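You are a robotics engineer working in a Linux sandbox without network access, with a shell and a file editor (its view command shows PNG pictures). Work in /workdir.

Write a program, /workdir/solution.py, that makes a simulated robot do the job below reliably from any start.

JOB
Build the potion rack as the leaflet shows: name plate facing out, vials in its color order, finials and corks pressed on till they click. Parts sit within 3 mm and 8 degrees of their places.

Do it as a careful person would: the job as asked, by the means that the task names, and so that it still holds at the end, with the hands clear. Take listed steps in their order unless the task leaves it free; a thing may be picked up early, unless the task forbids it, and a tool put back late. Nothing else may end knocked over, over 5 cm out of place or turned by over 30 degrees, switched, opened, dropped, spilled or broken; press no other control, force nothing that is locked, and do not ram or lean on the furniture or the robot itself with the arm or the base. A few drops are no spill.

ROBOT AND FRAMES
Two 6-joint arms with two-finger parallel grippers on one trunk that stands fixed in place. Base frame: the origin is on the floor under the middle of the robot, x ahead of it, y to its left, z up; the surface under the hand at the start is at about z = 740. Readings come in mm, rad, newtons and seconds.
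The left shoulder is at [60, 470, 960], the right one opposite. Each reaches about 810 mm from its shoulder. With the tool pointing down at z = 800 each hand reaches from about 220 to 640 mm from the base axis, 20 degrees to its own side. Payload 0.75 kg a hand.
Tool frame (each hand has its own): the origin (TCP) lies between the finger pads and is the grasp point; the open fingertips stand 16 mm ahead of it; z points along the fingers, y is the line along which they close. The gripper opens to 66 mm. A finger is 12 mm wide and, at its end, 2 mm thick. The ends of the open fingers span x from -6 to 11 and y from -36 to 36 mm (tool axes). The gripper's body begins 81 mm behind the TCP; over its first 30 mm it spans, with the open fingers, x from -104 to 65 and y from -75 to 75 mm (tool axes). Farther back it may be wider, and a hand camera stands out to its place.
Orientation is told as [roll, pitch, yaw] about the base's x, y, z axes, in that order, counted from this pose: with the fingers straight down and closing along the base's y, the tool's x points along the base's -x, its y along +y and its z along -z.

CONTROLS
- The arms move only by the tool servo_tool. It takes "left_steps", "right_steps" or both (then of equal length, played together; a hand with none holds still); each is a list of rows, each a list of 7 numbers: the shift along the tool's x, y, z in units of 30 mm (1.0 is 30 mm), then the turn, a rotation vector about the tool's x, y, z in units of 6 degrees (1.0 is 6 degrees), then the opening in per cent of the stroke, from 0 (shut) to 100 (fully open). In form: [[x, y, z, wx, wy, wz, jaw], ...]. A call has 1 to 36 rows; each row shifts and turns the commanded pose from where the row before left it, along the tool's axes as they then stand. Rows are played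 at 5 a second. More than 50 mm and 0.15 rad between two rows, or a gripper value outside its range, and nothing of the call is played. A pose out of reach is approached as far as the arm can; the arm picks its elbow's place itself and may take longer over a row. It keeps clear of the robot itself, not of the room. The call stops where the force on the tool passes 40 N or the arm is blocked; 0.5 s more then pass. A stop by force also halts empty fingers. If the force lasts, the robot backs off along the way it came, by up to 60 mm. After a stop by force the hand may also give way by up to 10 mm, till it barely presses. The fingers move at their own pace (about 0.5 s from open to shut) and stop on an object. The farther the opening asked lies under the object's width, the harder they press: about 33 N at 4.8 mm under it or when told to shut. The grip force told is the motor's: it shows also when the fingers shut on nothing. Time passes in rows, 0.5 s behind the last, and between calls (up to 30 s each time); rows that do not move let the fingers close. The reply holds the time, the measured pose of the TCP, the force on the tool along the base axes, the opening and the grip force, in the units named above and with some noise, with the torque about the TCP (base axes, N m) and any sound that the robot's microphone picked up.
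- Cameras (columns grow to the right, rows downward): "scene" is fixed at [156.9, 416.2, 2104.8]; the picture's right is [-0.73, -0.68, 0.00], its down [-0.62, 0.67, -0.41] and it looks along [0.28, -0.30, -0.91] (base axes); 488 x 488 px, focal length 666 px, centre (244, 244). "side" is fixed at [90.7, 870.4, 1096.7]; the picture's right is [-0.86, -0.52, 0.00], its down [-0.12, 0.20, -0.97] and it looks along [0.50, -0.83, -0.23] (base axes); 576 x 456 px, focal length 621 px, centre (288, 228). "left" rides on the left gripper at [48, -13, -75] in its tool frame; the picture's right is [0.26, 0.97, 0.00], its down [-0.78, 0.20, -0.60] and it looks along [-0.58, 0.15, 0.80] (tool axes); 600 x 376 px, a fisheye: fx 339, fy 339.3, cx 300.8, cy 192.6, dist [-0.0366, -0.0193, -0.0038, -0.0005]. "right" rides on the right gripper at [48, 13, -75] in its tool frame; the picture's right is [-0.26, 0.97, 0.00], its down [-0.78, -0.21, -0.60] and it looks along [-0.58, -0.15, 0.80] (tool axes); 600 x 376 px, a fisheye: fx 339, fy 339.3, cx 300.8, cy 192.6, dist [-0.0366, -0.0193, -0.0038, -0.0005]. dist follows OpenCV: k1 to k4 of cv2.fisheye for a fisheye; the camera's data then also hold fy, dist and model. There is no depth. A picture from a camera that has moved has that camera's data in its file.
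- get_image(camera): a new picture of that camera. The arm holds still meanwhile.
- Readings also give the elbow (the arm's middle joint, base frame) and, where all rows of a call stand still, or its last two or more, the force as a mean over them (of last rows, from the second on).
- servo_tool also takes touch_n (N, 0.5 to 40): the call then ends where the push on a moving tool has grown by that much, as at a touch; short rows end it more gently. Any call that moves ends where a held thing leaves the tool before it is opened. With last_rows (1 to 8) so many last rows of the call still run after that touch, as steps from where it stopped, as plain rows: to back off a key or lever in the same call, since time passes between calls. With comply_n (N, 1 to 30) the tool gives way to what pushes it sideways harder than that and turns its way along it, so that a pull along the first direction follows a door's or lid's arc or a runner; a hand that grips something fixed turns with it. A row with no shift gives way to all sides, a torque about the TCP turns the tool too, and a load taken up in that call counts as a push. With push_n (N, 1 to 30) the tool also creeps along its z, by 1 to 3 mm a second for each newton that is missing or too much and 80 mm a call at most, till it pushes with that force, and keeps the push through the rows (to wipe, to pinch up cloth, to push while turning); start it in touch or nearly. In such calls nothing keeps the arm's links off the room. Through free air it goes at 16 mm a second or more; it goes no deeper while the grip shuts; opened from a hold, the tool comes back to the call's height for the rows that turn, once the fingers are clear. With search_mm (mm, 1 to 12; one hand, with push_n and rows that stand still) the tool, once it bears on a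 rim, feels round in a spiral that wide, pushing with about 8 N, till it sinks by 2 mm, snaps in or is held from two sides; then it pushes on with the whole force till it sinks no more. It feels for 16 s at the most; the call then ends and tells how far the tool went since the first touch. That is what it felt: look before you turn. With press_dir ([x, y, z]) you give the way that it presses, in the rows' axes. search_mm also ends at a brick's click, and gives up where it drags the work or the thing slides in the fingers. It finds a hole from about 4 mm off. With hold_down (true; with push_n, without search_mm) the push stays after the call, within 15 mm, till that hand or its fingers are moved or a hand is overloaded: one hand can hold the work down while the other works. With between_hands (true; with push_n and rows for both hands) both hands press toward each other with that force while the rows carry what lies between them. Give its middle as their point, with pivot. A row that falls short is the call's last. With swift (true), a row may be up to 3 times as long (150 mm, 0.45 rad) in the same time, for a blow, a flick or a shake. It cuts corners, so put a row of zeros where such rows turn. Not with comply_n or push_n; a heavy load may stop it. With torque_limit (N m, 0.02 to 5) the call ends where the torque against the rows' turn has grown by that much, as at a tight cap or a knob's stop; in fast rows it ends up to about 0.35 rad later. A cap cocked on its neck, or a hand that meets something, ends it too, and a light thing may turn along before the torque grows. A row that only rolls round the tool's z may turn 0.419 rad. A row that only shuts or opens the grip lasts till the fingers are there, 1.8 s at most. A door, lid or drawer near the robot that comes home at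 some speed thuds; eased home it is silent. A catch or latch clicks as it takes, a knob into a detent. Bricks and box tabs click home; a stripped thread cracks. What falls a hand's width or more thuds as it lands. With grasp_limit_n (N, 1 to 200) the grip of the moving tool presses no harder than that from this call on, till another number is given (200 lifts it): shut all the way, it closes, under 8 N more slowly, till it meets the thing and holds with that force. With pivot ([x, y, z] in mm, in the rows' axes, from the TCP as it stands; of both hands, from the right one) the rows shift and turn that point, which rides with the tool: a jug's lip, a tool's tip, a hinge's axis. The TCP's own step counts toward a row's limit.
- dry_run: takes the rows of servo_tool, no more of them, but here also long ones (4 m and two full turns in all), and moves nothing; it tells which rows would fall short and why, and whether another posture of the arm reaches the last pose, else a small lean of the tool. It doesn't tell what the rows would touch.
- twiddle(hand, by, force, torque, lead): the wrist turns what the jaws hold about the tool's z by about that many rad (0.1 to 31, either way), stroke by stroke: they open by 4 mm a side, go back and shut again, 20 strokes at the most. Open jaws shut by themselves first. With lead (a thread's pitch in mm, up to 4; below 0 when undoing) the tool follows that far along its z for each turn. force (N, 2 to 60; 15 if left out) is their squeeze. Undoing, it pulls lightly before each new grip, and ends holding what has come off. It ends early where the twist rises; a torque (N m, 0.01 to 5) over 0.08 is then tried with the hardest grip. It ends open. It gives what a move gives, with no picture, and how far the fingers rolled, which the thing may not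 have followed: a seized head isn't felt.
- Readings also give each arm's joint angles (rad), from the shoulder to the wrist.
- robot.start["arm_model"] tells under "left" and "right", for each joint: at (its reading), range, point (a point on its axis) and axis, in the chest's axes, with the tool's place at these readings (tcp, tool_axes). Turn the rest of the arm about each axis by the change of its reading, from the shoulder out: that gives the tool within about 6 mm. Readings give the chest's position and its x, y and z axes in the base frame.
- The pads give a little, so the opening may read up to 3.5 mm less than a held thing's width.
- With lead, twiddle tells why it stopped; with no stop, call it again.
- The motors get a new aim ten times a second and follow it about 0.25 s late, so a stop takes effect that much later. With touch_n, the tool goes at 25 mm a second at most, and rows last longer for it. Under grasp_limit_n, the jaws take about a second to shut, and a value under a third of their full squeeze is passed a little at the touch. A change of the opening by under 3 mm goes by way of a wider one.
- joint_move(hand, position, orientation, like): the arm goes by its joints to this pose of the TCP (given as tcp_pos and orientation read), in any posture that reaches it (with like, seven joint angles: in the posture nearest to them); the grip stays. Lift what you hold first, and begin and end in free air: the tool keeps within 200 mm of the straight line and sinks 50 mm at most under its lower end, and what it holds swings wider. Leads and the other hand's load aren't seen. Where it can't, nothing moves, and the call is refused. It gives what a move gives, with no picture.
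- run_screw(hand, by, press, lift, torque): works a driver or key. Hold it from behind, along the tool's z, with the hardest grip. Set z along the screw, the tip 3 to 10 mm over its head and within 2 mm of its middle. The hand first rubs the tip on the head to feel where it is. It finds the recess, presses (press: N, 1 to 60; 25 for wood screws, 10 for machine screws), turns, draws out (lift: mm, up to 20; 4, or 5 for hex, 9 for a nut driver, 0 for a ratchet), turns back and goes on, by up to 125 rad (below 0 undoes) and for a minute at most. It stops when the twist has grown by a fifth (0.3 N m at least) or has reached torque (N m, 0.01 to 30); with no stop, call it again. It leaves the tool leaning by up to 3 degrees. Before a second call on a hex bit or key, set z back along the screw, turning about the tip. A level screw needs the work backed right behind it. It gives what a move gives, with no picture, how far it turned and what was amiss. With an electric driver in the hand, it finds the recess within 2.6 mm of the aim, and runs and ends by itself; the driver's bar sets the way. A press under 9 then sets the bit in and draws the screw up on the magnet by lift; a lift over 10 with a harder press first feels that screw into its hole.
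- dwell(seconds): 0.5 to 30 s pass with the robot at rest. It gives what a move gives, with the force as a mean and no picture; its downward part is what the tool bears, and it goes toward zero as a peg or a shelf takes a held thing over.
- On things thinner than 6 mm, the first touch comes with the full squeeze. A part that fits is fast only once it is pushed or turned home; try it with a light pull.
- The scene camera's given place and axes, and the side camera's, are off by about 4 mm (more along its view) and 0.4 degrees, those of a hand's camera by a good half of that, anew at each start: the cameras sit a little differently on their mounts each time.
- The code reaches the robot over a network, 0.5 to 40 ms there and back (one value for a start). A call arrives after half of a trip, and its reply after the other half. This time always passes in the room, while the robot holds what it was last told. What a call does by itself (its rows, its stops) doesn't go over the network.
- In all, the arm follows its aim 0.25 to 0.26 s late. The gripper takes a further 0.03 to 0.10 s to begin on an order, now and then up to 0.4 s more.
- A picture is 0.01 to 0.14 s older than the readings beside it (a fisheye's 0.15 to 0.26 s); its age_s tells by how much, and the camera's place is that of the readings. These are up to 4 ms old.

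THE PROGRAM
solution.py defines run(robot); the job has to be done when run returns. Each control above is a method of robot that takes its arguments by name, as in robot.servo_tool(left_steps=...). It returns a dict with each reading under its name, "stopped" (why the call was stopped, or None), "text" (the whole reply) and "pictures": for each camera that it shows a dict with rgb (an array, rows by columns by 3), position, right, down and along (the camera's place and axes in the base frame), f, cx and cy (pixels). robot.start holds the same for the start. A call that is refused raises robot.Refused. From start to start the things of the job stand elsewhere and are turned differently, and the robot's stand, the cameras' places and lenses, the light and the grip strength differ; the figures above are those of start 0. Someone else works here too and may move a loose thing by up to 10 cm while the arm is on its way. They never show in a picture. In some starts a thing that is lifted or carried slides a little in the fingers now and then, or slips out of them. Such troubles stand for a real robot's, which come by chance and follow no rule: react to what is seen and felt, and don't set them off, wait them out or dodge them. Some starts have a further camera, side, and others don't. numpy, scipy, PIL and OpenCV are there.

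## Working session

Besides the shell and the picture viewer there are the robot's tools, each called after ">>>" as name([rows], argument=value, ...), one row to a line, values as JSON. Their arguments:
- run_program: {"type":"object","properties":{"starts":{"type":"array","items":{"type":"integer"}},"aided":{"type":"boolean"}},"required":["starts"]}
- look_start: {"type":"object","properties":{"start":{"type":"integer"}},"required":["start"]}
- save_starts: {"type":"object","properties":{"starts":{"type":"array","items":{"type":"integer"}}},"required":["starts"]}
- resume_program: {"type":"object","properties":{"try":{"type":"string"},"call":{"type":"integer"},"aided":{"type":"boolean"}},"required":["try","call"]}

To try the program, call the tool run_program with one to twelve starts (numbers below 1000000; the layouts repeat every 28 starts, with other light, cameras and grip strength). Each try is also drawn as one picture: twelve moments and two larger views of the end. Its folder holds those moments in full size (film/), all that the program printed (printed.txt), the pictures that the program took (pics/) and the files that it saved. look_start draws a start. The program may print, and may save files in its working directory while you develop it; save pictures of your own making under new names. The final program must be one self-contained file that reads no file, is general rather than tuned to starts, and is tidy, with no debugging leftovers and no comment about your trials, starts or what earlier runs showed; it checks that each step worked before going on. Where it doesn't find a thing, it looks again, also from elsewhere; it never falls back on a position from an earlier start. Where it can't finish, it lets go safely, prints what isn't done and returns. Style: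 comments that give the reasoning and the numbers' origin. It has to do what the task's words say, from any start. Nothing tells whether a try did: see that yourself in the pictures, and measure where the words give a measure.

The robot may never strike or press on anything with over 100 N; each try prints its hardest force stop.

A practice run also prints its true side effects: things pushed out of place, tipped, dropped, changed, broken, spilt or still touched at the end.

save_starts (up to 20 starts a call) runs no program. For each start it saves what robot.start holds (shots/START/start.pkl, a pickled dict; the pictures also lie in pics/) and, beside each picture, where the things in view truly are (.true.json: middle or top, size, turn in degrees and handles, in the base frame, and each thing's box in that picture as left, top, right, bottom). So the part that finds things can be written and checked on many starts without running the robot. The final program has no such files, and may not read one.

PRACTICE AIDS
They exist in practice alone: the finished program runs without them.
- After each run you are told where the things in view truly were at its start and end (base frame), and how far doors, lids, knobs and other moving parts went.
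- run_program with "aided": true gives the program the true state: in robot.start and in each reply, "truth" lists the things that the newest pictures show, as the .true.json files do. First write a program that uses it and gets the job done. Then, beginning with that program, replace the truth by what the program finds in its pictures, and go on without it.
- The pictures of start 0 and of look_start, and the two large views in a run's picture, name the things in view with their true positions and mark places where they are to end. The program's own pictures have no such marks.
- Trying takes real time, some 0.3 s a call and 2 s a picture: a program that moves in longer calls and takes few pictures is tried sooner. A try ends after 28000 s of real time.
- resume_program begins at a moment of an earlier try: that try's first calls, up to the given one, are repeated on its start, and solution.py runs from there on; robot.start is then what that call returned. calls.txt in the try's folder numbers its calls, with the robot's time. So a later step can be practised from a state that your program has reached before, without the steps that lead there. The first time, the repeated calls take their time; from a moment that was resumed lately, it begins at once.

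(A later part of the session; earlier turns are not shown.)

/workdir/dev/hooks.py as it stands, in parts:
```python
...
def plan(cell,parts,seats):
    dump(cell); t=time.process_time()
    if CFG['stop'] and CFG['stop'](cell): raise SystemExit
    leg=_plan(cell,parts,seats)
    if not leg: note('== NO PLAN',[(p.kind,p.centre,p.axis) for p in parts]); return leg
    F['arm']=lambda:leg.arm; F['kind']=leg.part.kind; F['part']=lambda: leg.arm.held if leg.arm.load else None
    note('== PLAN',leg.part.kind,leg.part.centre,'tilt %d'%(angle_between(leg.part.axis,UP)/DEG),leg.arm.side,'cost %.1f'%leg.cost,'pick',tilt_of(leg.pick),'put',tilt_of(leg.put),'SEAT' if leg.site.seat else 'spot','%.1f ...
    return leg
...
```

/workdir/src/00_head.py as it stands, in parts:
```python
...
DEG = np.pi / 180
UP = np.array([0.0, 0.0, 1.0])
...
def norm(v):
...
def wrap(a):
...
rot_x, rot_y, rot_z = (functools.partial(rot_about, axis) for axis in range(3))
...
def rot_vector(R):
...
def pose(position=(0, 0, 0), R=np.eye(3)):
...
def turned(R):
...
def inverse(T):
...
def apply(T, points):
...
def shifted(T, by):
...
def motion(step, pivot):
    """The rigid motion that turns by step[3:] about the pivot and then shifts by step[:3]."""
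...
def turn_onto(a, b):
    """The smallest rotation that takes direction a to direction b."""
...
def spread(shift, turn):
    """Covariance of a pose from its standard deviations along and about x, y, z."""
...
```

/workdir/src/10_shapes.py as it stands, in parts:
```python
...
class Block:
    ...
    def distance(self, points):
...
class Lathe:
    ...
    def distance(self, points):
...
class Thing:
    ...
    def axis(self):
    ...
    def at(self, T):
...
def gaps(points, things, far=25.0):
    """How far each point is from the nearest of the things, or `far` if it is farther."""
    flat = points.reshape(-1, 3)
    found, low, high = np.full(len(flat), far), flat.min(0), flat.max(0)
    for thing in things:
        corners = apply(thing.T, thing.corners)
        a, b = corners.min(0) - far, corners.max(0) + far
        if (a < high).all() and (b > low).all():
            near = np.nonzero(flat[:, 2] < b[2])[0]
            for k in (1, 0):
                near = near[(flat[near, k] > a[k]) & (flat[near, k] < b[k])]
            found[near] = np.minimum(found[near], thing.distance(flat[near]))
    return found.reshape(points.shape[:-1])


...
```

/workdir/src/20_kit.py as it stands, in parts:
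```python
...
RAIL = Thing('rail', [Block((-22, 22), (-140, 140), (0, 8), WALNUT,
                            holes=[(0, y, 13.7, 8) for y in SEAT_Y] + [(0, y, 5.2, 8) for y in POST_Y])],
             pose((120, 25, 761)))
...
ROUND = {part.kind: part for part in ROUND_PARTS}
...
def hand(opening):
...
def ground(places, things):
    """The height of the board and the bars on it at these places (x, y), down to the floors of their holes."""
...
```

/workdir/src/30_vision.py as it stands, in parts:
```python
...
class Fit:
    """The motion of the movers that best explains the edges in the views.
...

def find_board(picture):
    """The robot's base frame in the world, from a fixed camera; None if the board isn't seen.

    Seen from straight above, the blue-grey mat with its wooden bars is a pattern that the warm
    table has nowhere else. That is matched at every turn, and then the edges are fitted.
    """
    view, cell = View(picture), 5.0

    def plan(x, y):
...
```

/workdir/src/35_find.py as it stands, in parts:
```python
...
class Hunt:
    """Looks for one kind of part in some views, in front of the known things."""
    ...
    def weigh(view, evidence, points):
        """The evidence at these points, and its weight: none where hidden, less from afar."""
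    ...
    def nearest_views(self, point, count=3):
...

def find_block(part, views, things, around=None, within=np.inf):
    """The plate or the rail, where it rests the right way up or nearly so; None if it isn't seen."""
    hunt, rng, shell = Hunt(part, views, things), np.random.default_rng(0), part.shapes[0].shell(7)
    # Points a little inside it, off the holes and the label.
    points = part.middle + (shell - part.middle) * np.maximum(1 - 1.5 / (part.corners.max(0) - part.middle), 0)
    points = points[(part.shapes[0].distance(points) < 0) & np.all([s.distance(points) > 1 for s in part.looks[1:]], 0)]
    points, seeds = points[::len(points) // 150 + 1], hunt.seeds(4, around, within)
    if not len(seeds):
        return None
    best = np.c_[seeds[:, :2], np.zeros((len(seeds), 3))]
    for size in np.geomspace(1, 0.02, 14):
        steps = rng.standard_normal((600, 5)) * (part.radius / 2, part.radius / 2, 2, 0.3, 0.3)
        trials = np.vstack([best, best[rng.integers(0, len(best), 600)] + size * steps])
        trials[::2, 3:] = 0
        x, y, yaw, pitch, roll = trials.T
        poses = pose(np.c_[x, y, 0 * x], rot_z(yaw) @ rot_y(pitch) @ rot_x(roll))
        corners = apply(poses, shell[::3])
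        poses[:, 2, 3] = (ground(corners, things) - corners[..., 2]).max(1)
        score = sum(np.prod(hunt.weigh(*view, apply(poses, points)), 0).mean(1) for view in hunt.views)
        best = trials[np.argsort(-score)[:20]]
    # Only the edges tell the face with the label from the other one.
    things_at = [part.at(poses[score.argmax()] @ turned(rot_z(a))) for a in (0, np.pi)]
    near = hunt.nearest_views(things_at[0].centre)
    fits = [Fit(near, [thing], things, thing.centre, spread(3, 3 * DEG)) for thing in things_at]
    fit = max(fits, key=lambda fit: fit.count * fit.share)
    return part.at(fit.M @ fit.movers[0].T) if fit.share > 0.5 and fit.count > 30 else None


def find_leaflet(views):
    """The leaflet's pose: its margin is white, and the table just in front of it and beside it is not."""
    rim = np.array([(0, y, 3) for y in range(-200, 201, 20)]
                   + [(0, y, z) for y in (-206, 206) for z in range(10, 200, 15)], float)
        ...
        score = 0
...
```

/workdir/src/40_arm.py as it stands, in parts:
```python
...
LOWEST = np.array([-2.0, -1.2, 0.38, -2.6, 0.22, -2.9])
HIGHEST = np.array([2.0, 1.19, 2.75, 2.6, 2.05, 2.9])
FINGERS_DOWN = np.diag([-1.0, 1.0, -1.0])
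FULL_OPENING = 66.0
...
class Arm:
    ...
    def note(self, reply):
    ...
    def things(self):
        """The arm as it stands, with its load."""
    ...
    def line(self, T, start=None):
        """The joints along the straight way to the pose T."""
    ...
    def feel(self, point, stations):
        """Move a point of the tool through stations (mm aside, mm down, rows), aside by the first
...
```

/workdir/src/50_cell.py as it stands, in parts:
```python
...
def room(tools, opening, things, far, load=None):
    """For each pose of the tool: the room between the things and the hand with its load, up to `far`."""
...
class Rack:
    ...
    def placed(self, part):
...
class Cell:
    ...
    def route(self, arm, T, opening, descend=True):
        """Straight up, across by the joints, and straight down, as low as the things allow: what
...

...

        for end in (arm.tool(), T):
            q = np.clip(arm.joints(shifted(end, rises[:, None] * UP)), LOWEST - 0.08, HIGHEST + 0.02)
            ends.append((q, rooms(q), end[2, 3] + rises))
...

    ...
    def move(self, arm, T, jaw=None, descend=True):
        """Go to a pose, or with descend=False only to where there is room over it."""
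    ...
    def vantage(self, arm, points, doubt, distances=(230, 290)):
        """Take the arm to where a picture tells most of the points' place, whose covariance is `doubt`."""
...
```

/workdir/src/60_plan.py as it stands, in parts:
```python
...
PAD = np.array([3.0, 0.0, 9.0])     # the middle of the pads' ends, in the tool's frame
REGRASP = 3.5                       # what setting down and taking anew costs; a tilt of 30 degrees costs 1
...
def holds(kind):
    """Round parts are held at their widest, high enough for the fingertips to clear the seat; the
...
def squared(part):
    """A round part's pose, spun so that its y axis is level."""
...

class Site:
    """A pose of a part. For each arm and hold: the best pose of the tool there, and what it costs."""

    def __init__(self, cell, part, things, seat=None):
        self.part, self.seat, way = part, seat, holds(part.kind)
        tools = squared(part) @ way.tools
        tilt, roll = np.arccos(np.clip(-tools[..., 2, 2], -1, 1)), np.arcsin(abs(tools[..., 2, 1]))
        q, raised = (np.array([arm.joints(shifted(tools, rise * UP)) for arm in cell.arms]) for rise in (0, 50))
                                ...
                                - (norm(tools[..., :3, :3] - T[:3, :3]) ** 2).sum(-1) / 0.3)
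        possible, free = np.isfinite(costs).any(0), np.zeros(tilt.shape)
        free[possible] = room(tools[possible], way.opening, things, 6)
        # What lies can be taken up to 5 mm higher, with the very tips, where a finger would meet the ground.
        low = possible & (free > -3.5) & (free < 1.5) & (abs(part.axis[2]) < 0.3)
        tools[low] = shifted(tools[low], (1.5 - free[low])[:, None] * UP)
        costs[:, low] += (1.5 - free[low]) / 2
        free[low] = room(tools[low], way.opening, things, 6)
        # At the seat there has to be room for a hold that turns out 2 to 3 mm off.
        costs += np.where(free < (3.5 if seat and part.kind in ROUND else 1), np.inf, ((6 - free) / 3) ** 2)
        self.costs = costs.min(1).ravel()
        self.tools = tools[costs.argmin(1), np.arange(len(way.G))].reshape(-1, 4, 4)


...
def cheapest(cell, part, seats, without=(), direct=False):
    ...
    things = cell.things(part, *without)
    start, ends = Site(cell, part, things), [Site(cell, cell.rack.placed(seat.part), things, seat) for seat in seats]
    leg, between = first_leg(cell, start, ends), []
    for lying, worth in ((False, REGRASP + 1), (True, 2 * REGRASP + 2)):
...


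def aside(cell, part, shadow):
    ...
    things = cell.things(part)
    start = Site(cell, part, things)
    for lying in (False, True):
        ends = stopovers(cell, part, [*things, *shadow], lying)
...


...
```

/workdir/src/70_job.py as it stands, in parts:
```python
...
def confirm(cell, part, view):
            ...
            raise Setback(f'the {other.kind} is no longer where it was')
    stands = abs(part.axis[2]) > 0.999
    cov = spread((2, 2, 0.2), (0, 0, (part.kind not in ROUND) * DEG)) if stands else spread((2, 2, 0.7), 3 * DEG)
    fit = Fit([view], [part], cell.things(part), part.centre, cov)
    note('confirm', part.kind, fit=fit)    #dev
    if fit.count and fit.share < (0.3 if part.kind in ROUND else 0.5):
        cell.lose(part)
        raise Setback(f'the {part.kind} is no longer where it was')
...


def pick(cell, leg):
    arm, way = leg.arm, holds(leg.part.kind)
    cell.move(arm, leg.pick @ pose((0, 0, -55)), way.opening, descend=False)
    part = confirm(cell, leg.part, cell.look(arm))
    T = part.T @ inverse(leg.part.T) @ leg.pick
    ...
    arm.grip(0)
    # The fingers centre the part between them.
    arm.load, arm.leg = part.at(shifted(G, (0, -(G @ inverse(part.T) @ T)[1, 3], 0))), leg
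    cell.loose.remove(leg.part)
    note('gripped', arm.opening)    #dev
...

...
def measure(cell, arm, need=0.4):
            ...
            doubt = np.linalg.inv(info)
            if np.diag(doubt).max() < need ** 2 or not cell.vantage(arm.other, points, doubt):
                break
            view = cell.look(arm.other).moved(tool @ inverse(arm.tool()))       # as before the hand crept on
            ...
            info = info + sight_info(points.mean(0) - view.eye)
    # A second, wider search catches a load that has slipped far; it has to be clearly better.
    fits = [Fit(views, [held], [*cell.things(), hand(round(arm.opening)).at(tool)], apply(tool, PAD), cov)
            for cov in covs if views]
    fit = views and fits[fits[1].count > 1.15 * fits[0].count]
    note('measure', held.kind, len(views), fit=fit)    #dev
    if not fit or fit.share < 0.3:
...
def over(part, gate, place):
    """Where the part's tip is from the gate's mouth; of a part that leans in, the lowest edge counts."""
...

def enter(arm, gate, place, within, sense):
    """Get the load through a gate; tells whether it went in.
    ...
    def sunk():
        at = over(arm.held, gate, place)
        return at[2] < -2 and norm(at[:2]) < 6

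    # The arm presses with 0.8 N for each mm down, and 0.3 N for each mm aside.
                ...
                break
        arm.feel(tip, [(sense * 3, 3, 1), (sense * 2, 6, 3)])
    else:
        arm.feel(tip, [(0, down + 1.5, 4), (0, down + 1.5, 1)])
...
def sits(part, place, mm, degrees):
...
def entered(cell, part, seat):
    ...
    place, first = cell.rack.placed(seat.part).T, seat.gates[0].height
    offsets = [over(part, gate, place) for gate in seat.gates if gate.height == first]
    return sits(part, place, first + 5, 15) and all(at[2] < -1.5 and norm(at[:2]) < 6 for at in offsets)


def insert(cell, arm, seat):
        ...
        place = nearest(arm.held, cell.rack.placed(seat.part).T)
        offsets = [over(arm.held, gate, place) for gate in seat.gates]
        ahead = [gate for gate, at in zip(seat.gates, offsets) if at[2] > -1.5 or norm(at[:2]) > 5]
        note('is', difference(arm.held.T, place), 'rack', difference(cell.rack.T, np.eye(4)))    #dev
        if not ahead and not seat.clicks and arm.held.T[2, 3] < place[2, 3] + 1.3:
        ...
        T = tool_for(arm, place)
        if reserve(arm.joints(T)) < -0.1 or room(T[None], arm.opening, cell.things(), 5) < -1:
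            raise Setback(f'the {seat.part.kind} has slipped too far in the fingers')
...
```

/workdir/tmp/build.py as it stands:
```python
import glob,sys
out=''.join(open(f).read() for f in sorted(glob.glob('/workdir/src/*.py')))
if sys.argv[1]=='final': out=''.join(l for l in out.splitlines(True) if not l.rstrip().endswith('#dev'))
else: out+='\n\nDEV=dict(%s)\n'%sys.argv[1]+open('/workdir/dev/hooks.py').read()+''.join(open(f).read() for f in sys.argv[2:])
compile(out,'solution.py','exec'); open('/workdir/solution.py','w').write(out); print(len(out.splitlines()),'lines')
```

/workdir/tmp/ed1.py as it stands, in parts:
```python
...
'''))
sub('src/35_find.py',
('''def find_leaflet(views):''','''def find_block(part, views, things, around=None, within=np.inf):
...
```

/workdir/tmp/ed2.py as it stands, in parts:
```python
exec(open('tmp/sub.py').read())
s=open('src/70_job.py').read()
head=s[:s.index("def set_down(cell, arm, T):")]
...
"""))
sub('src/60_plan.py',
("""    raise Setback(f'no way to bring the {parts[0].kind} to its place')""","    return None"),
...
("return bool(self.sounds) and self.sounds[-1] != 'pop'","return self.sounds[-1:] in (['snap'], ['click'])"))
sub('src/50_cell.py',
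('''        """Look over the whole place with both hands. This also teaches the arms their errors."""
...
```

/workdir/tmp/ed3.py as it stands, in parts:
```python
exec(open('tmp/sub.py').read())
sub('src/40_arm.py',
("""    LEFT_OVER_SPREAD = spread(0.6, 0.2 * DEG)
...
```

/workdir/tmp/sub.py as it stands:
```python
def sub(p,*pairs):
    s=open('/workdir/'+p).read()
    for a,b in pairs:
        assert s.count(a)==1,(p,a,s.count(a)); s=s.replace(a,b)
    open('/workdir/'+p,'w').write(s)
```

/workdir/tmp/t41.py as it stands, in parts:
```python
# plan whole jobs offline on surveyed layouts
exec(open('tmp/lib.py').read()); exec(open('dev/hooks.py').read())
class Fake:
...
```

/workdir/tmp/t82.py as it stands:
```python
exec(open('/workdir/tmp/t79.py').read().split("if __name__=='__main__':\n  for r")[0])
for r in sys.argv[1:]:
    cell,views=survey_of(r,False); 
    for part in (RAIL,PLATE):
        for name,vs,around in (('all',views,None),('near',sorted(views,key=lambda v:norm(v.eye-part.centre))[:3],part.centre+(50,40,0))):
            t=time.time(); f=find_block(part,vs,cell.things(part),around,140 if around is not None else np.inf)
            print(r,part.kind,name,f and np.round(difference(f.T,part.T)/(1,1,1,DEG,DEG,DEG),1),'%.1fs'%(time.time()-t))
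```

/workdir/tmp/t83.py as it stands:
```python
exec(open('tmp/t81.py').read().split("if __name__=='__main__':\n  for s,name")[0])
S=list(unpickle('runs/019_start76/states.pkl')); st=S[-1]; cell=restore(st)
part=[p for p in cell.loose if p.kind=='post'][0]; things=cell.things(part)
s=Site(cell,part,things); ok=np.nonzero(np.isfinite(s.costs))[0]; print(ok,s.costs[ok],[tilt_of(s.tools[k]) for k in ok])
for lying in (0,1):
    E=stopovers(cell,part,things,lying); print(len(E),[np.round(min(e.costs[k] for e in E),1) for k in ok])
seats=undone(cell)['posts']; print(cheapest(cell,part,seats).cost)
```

```bash
cd /workdir && cat > tmp/e1.py <<'E'
exec(open('tmp/sub.py').read())
sub('src/10_shapes.py',("np.full(len(flat), far), flat.min(0)","np.full(len(flat), float(far)), flat.min(0)"))
sub('src/30_vision.py',('''def find_board(picture):''','''def careful_fit(views, part, scenery, pivot, covs, margin):
    """A narrow search, unless a wide one finds clearly more edges: that more easily catches on wrong ones."""
    narrow, wide = (Fit(views, [part], scenery, pivot, cov) for cov in covs)
    return wide if wide.count > margin * narrow.count + 4 else narrow


def find_board(picture):'''))
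sub('src/40_arm.py',("HIGHEST = np.array([2.0, 1.19,","HIGHEST = np.array([2.0, 1.21,"))
sub('src/50_cell.py',("LOWEST - 0.08, HIGHEST + 0.02)","LOWEST - 0.08, HIGHEST + 0.01)"))
sub('src/60_plan.py',
('''class Site:
    """A pose of a part. For each arm and hold: the best pose of the tool there, and what it costs."""

    def __init__(self, cell, part, things, seat=None):
        self.part, self.seat, way = part, seat, holds(part.kind)
        tools = squared(part) @ way.tools
''','''def askew(tools, angle):
    """The tool's poses turned about the upright through the pads."""
    pads = tools[..., :3, 3] + tools[..., :3, :3] @ PAD
    return pose(pads, rot_z(angle)) @ pose(-pads) @ tools


class Site:
    """A pose of a part. For each arm and hold: the best pose of the tool there, and what it costs.
    A `loose` part that lies can also be taken askew: the closing fingers swing it into line."""

    def __init__(self, cell, part, things, seat=None, loose=False):
        self.part, self.seat, way, lies = part, seat, holds(part.kind), abs(part.axis[2]) < 0.3
        tools = np.vstack([askew(squared(part) @ way.tools, a * DEG) for a in (0, -15, 15)[:1 + 2 * (lies and loose)]])
'''),
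('''        possible, free = np.isfinite(costs).any(0), np.zeros(tilt.shape)
        free[possible] = room(tools[possible], way.opening, things, 6)
        # What lies can be taken up to 5 mm higher, with the very tips, where a finger would meet the ground.
        low = possible & (free > -3.5) & (free < 1.5) & (abs(part.axis[2]) < 0.3)
        tools[low] = shifted(tools[low], (1.5 - free[low])[:, None] * UP)
        costs[:, low] += (1.5 - free[low]) / 2
        free[low] = room(tools[low], way.opening, things, 6)
''','''        possible, free = np.isfinite(costs).any(0), np.zeros(tilt.shape)
        free[possible] = room(tools[possible], way.opening, things, 6)
        # What lies can be taken up to 5 mm higher, with the very tips, where a finger would meet the ground.
        low = possible & (free > -3.5) & (free < 1.5) & lies
        tools[low] = shifted(tools[low], (1.5 - free[low])[:, None] * UP)
        costs[:, low] += (1.5 - free[low]) / 2
        free[low] = room(tools[low], way.opening, things, 6)
        clear = free >= 1
        free[clear] = np.minimum(free[clear], room(tools[clear], way.width, things, 6))     # with the jaws shut
        clear[:len(way.tools)] = False
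        costs[:, clear] += np.where(room(tools[clear], way.opening, [part], 6) < 1.5, np.inf, REGRASP)
'''),
("    start = Site(cell, part, things)\n","    start = Site(cell, part, things, loose=True)\n"),
("""    start, ends = Site(cell, part, things), [Site(cell, cell.rack.placed(seat.part), things, seat) for seat in seats]
""","""    start = Site(cell, part, things, loose=True)
    ends = [Site(cell, cell.rack.placed(seat.part), things, seat) for seat in seats]
"""))
sub('src/70_job.py',
('''    stands = abs(part.axis[2]) > 0.999
    cov = spread((2, 2, 0.2), (0, 0, (part.kind not in ROUND) * DEG)) if stands else spread((2, 2, 0.7), 3 * DEG)
    fit = Fit([view], [part], cell.things(part), part.centre, cov)
    note('confirm', part.kind, fit=fit)    #dev
    if fit.count and fit.share < (0.3 if part.kind in ROUND else 0.5):
''','''    # The survey is good to 0.7 mm, but what lies may have rolled since.
    covs = [spread((mm, mm, 0.2), (0, 0, (part.kind not in ROUND) * mm / 2 * DEG)) if abs(part.axis[2]) > 0.999
            else spread((mm, mm, 0.7), (1 + mm) * DEG) for mm in (0.7, 2.5)]
    fit = careful_fit([view], part, cell.things(part), part.centre, covs, 1.8)
    note('confirm', part.kind, fit=fit)    #dev
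    if fit.count and fit.share < (0.15 if part.kind in ROUND else 0.3):
'''),
('''    cell.move(arm, leg.pick @ pose((0, 0, -55)), way.opening, descend=False)
''','''    # From 55 mm back along the fingers the camera sees the part best; by the trunk it has to do from above.
    back = leg.pick @ pose((0, 0, -55))
    cell.move(arm, back if cell.route(arm, back, FULL_OPENING) else shifted(leg.pick, 30 * UP), way.opening, descend=False)
'''),
('''    # The fingers centre the part between them.
    arm.load, arm.leg = part.at(shifted(G, (0, -(G @ inverse(part.T) @ T)[1, 3], 0))), leg
''','''    # The fingers centre the part between them, and line it up with the pads.
    G = shifted(G, (0, -(G @ inverse(part.T) @ T)[1, 3], 0))
    G = motion(np.r_[0, 0, 0, rot_vector(turn_onto(G[:3, 2], G[:3, 2] * (1, 0, 1)))], PAD) @ G
    arm.load, arm.leg = part.at(G), leg
'''),
('''            if np.diag(doubt).max() < need ** 2 or not cell.vantage(arm.other, points, doubt):
''','''            if np.diag(doubt).max() < need ** 2 or not cell.vantage(arm.other, points, doubt) and views:
'''),
('''    # A second, wider search catches a load that has slipped far; it has to be clearly better.
    fits = [Fit(views, [held], [*cell.things(), hand(round(arm.opening)).at(tool)], apply(tool, PAD), cov)
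            for cov in covs if views]
    fit = views and fits[fits[1].count > 1.15 * fits[0].count]
''','''    scenery = [*cell.things(), hand(round(arm.opening)).at(tool)]
    fit = views and careful_fit(views, held, scenery, apply(tool, PAD), covs, 1.1)
'''),
('''def enter(arm, gate, place, within, sense):''','''def through(at, depth=1.5):
    """Whether a tip at this offset from a gate is in it. The rail sways on its posts, by up to 8 mm."""
    return at[2] < -depth and norm(at[:2]) < min(4 - at[2], 12)


def enter(arm, gate, place, within, sense):'''),
('''        at = over(arm.held, gate, place)
        return at[2] < -2 and norm(at[:2]) < 6
''','''        return through(over(arm.held, gate, place), 2)
'''),
('''        arm.feel(tip, [(sense * 3, 3, 1), (sense * 2, 6, 3)])
''','''        aside = 3 * sense * (over(arm.held, gate, place) @ way < 2)
        arm.feel(tip, [(aside, 3, 1), (0.7 * aside, 6, 3)])
'''),
('''    offsets = [over(part, gate, place) for gate in seat.gates if gate.height == first]
    return sits(part, place, first + 5, 15) and all(at[2] < -1.5 and norm(at[:2]) < 6 for at in offsets)
''','''    offsets = [over(part, gate, place) for gate in seat.gates if gate.height == first]
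    return sits(part, place, first + 5, 15) and all(map(through, offsets))
'''),
('''        offsets = [over(arm.held, gate, place) for gate in seat.gates]
        ahead = [gate for gate, at in zip(seat.gates, offsets) if at[2] > -1.5 or norm(at[:2]) > 5]
''','''        ahead = [gate for gate in seat.gates if not through(over(arm.held, gate, place))]
'''),
("cell.things(), 5) < -1:","cell.things(), 5) < -1.5:"))
E
python3 tmp/e1.py; export OMP_NUM_THREADS=1; (timeout 550 python3 tmp/t83.py > tmp/o1.txt 2>&1; timeout 450 python3 tmp/t41.py 44 47 28 >> tmp/o1.txt 2>&1 &  timeout 550 python3 tmp/t41.py 48 49 33 37 > tmp/o2.txt 2>&1; wait); cat tmp/o1.txt tmp/o2.txt
```

```text
[ 3  4 76 77] [6.69 6.67 9.   6.2 ] ['[198.2 110.0 758.3] h-3 t45', '[199.0 111.6 759.6] h-23 t40', '[187.1 113.1 763.6] h-28 t33', '[185.8 110.7 759.1] h-3 t37']
5 [np.float64(inf), np.float64(inf), np.float64(inf), np.float64(inf)]
40 [np.float64(4.4), np.float64(3.8), np.float64(4.4), np.float64(4.9)]
21.2736948865194
44 16 [480. -15.   0.] 20 legs 104s
  post   [212.1 275.7 749.3]    T 91 l c17.9 h-3 t21    -> [-100.8 90.0 768.0] h179 t22     T90 18.1s
  post   [-108.0 90.0 760.8]    T 90 l c 6.8 h0 t45     -> [-4.1 120.9 798.5] h14 t45       SEAT 6.5s
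  rail   [120.0 25.0 765.0]     T  0 l c 6.2 h0 t19     -> [-0.3 119.0 825.5] h0 t19        SEAT 4.0s
  red    [210.3 118.4 757.0]    T 85 l c22.4 h-34 t45   -> [-114.0 15.9 773.3] h-90 t30     T90 20.1s
  red    [-114.0 12.0 764.0]    T 90 r c 4.9 h89 t37    -> [-1.4 80.9 836.9] h75 t52        SEAT 6.9s
  blue   [-182.7 256.1 784.0]   T  0 l c 3.7 h-108 t0   -> [-111.0 12.0 823.0] h0 t0        T0 5.6s
  purple [36.9 235.1 795.0]     T  0 l c 3.5 h-108 t0   -> [-111.0 12.0 823.0] h0 t0        T0 5.0s
47 19 [430.  35.   0.] 17 legs 73s
  post   [-81.4 378.3 750.5]    T 90 l c 6.2 h-91 t45   -> [0.0 -117.8 798.5] h-90 t45      SEAT 6.4s
  cork   [191.5 34.6 750.0]     T 90 l c21.3 h0 t44     -> [-114.0 3.2 770.0] h-90 t45      T90 18.6s
  cork   [-114.0 0.0 761.5]     T 90 r c 6.9 h89 t45    -> [-2.1 82.3 876.0] h59 t45        SEAT 3.6s
28 0 [530.  35.   0.] 18 legs 47s
  post   [-177.9 217.5 773.0]   T  0 l c 6.4 h-55 t45   -> [-4.2 -114.7 794.2] h-60 t45     SEAT 4.1s
  rail   [120.0 25.0 765.0]     T  0 l c 6.8 h0 t24     -> [-1.1 119.0 825.4] h0 t24        SEAT 1.6s
  finial [133.7 -326.9 765.5]   T  0 r c 4.2 h-40 t22   -> [-0.7 -122.0 837.5] h0 t22       SEAT 1.5s
  blue   [208.4 333.0 784.0]    T  0 l c 5.9 h19 t37    -> [0.0 -35.1 834.3] h-90 t37       SEAT 2.5s
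  purple [56.7 235.3 795.0]     T  0 l c 4.6 h-108 t0   -> [-111.0 0.0 823.0] h0 t0         T0 3.1s
  cork   [-194.4 -217.3 752.0]  T180 r c19.2 h-85 t44   -> [-114.0 -7.5 765.7] h89 t45      T90 13.0s
  cork   [-114.0 0.0 761.5]     T 90 l c 6.9 h-90 t45   -> [-4.2 43.0 876.0] h0 t45         SEAT 2.9s
48 20 [480.  35.   0.] 18 legs 81s
  post   [209.3 109.2 752.3]    T 83 l c20.6 h-3 t44    -> [-107.7 84.3 766.3] h-135 t37    T90 16.3s
  post   [-114.0 78.0 760.8]    T 90 l c 6.8 h44 t45    -> [-3.0 -119.0 798.5] h-45 t45     SEAT 5.5s
  rail   [120.0 25.0 765.0]     T  0 l c 4.2 h0 t9      -> [1.4 119.0 824.6] h0 t9          SEAT 2.5s
  blue   [45.3 375.6 753.3]     T 91 l c14.5 h97 t6     -> [-114.0 39.1 772.5] h-90 t7      T90 22.3s
  blue   [-114.0 0.0 764.0]     T 90 r c 4.7 h89 t45    -> [-3.7 -45.1 837.5] h29 t45       SEAT 4.7s
  purple [-7.0 377.9 784.0]     T  0 l c 4.1 h49 t37    -> [0.0 -78.1 834.3] h-90 t37       SEAT 1.3s
  cork   [214.6 -257.5 752.0]   T  0 r c 4.1 h34 t37    -> [-1.5 40.3 876.5] h59 t37        SEAT 0.5s
  cork   [177.0 -140.6 752.0]   T  0 r c 7.0 h19 t44    -> [-2.1 82.3 876.0] h59 t45        SEAT 4.1s
49 21 [480.  35.   0.] 18 legs 76s
  post   [183.5 216.7 773.0]    T  0 l c 8.5 h4 t14     -> [-109.0 -28.6 790.9] h-165 t14   T0 6.1s
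  rail   [120.0 25.0 765.0]     T  0 l c 4.2 h0 t9      -> [1.4 119.0 824.6] h0 t9          SEAT 3.6s
  purple [-121.9 236.0 795.0]   T  0 l c 4.1 h49 t37    -> [0.0 -78.1 834.3] h-90 t37       SEAT 3.0s
  cork   [191.8 -149.5 749.6]   T 89 r c22.8 h22 t40    -> [-112.0 -158.0 766.8] h135 t37   T90 16.3s
  cork   [-114.0 -156.0 761.5]  T 90 r c 6.8 h-45 t52   -> [-2.2 -2.2 876.5] h45 t37        SEAT 3.6s
33 5 [530. -65.   0.] 20 legs 55s
  rail   [120.0 25.0 765.0]     T  0 r c 7.6 h0 t29     -> [-1.9 -119.0 825.3] h0 t29       SEAT 1.2s
  finial [-110.3 -149.1 766.5]  T  0 r c 4.5 h64 t37    -> [-3.9 115.2 833.3] h59 t37       SEAT 1.8s
  yellow [-168.9 271.8 784.0]   T  0 l c 5.0 h-108 t0   -> [-111.9 80.1 823.0] h0 t0        T0 3.3s
  green  [28.3 380.2 754.1]     T 91 l c12.0 h90 t13    -> [-114.0 25.2 771.9] h-90 t15     T90 18.8s
  green  [-114.0 0.0 764.0]     T 90 r c 4.7 h89 t45    -> [-2.1 -3.7 837.5] h59 t45        SEAT 3.9s
  blue   [-31.7 385.9 754.1]    T 91 l c 8.4 h-91 t45   -> [-118.2 0.0 822.5] h0 t45        T0 6.1s
  purple [-134.5 374.5 784.0]   T  0 l c 3.6 h-108 t0   -> [-111.9 80.1 823.0] h0 t0        T0 3.3s
37 9 [430.  35.   0.] 19 legs 75s
  rail   [120.0 25.0 765.0]     T  0 r c 6.4 h0 t19     -> [-0.3 -119.0 825.5] h0 t19       SEAT 1.1s
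  finial [190.5 -285.5 751.4]   T 89 r c10.6 h-7 t8     -> [-114.0 -5.6 771.5] h89 t7       T90 10.4s
  finial [-114.0 0.0 763.0]     T 90 l c 5.1 h-90 t45   -> [-4.2 122.0 836.5] h0 t45        SEAT 2.7s
  cork   [-23.3 -369.0 752.0]   T180 r c19.2 h-85 t44   -> [-114.0 -7.5 765.7] h89 t45      T90 16.3s
  cork   [-114.0 0.0 761.5]     T 90 l c 6.9 h-90 t45   -> [-2.1 82.3 876.0] h59 t45        SEAT 3.6s
  cork   [177.6 -210.7 750.0]   T 66 r c13.3 h1 t16     -> [-111.7 -158.3 770.8] h135 t7    T90 15.8s
  cork   [-114.0 -156.0 761.5]  T 90 r c 6.9 h135 t45   -> [-2.1 39.3 876.0] h59 t45        SEAT 3.2s
```

```bash
cd /workdir && cat > tmp/e1.py <<'E'
exec(open('tmp/sub.py').read())
s=open('src/35_find.py').read(); a=s.index('def find_block('); b=s.index('def find_leaflet(')
s=s[:a]+'''def level_guess(hunt, seeds):
    """The level pose near one of the seeds in which the plate or the rail covers most of its colour."""
    part, rng = hunt.part, np.random.default_rng(0)
    shell = part.shapes[0].shell(7)
    # Points a little inside it, off the holes and the label.
    points = part.middle + (shell - part.middle) * np.maximum(1 - 1.5 / (part.corners.max(0) - part.middle), 0)
    labels = [shape.distance(points) < 1 for shape in part.looks[1:]]
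    points = points[(part.shapes[0].distance(points) < 0) & ~np.any(labels, 0)]
    points, best = points[::len(points) // 150 + 1], np.c_[seeds[:, :2], np.zeros(len(seeds))]
    for size in np.geomspace(1, 0.02, 14):
        steps = size * rng.standard_normal((500, 3)) * (part.radius / 2, part.radius / 2, 1.5)
        trials = np.vstack([best, best[rng.integers(0, len(best), 500)] + steps])
        poses = pose(trials * (1, 1, 0), rot_z(wrap(2 * trials[:, 2]) / 2))
        poses[:, 2, 3] = ground(apply(poses, shell[::3]), hunt.things).max(1)
        score = sum(np.prod(hunt.weigh(*view, apply(poses, points)), 0).mean(1) for view in hunt.views)
        best = trials[np.argsort(-score)[:20]]
    return poses[score.argmax()]


def find_block(part, views, things, around=None, within=np.inf):
    """The plate or the rail, if it is seen where it last was or resting the right way up elsewhere."""
    hunt, guesses = Hunt(part, views, things), [part.T]
    seeds = hunt.seeds(6, around, within)
    if len(seeds):      # only the edges tell the plate's face with the label from its back
        T = level_guess(hunt, seeds)
        guesses += [T @ turned(rot_z(a * np.pi)) for a in range(len(part.looks))]
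    covs = [spread(size, size * DEG) for size in (0.7, 3)]
    fits = [careful_fit(hunt.nearest_views(thing.centre), thing, things, thing.centre, covs, 1.2)
            for thing in map(part.at, guesses)]
    fit = max(fits, key=lambda fit: fit.count * fit.share)
    return part.at(fit.M @ fit.movers[0].T) if fit.share > 0.5 and fit.count > 30 else None


'''+s[b:]
open('src/35_find.py','w').write(s)
sub('dev/hooks.py',("note('== NO PLAN',[(p.kind,p.centre,p.axis) for p in parts])","note('== NO PLAN',*[x for p in parts for x in(p.kind,p.centre,p.axis)])"))
sub('tmp/t82.py',("t=time.time(); f=find_block(part,vs,","t=time.time(); f=find_block(part.at(shifted(part.T,(-70,30,0)) if part is RAIL else shifted(part.T,(1,-2,1))),vs,"))
E
python3 tmp/e1.py; export OMP_NUM_THREADS=1; (timeout 550 python3 tmp/t82.py 017_start0 017_start13 > tmp/o1.txt 2>&1 &  timeout 550 python3 tmp/t82.py 017_start21 017_start5 > tmp/o2.txt 2>&1; wait); cat tmp/o1.txt tmp/o2.txt
```

```text
017_start0 rail all [-0.  -0.2 -0.2 -0.1  0.2 -0. ] 6.9s
017_start0 rail near [ 0.2 -1.1 -0.9 -0.1  0.5 -0.1] 2.4s
017_start0 plate all [ 0.1 -0.7  0.  -0.  -0.1 -0.1] 2.4s
017_start0 plate near [ 0.  -0.4 -0.2  0.   0.2 -0.1] 1.1s
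017_start13 rail all [-0.  -0.1  0.  -0.1 -0.2 -0. ] 7.0s
017_start13 rail near [-0.7 -0.3  0.5  0.3 -0.2  0.4] 2.4s
017_start13 plate all [-0.  -1.1 -0.2 -0.   0.2  0. ] 2.4s
017_start13 plate near [ 0.2 -0.2 -0.7  0.1  0.1 -0. ] 1.1s
017_start21 rail all [-0.1  0.   0.  -0.  -0.3 -0. ] 6.8s
017_start21 rail near [-0.4 -0.1  0.3  0.1 -0.2  0.2] 2.3s
017_start21 plate all [-0.4 -1.1  0.3 -0.   0.6  0. ] 2.2s
017_start21 plate near [  1.1  -0.3  -0.5  -3.    0.2 179.7] 1.1s
017_start5 rail all [-0.1 -0.1  0.1 -0.1 -0.  -0.1] 7.1s
017_start5 rail near [-0.4 -0.6  0.4  0.1 -0.1  0.2] 2.4s
017_start5 plate all [ 0.  -0.7  0.   0.1 -0.  -0.1] 2.5s
017_start5 plate near [  0.8  -0.4  -0.6  -2.3   0.5 179.6] 1.1s
```

```bash
cd /workdir && cat > tmp/e1.py <<'E'
exec(open('tmp/sub.py').read())
sub('src/35_find.py',("    fit = max(fits, key=lambda fit: fit.count * fit.share)\n","    fit = max(fits, key=lambda fit: fit.count * fit.share * (2 if fit is fits[0] else 1))       # things mostly stay\n"))
E
python3 tmp/e1.py; OMP_NUM_THREADS=1 timeout 200 python3 tmp/t82.py 017_start21; python3 tmp/build.py "setbacks=8"
```

```text
017_start21 rail all [-0.1  0.   0.  -0.  -0.3 -0. ] 6.6s
017_start21 rail near [-0.4 -0.1  0.3  0.1 -0.2  0.2] 2.3s
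017_start21 plate all [-0.4 -1.1  0.3 -0.   0.6  0. ] 2.0s
017_start21 plate near [ 0.1 -0.3 -0.3  0.1  0.2  0. ] 1.1s
2231 lines
```

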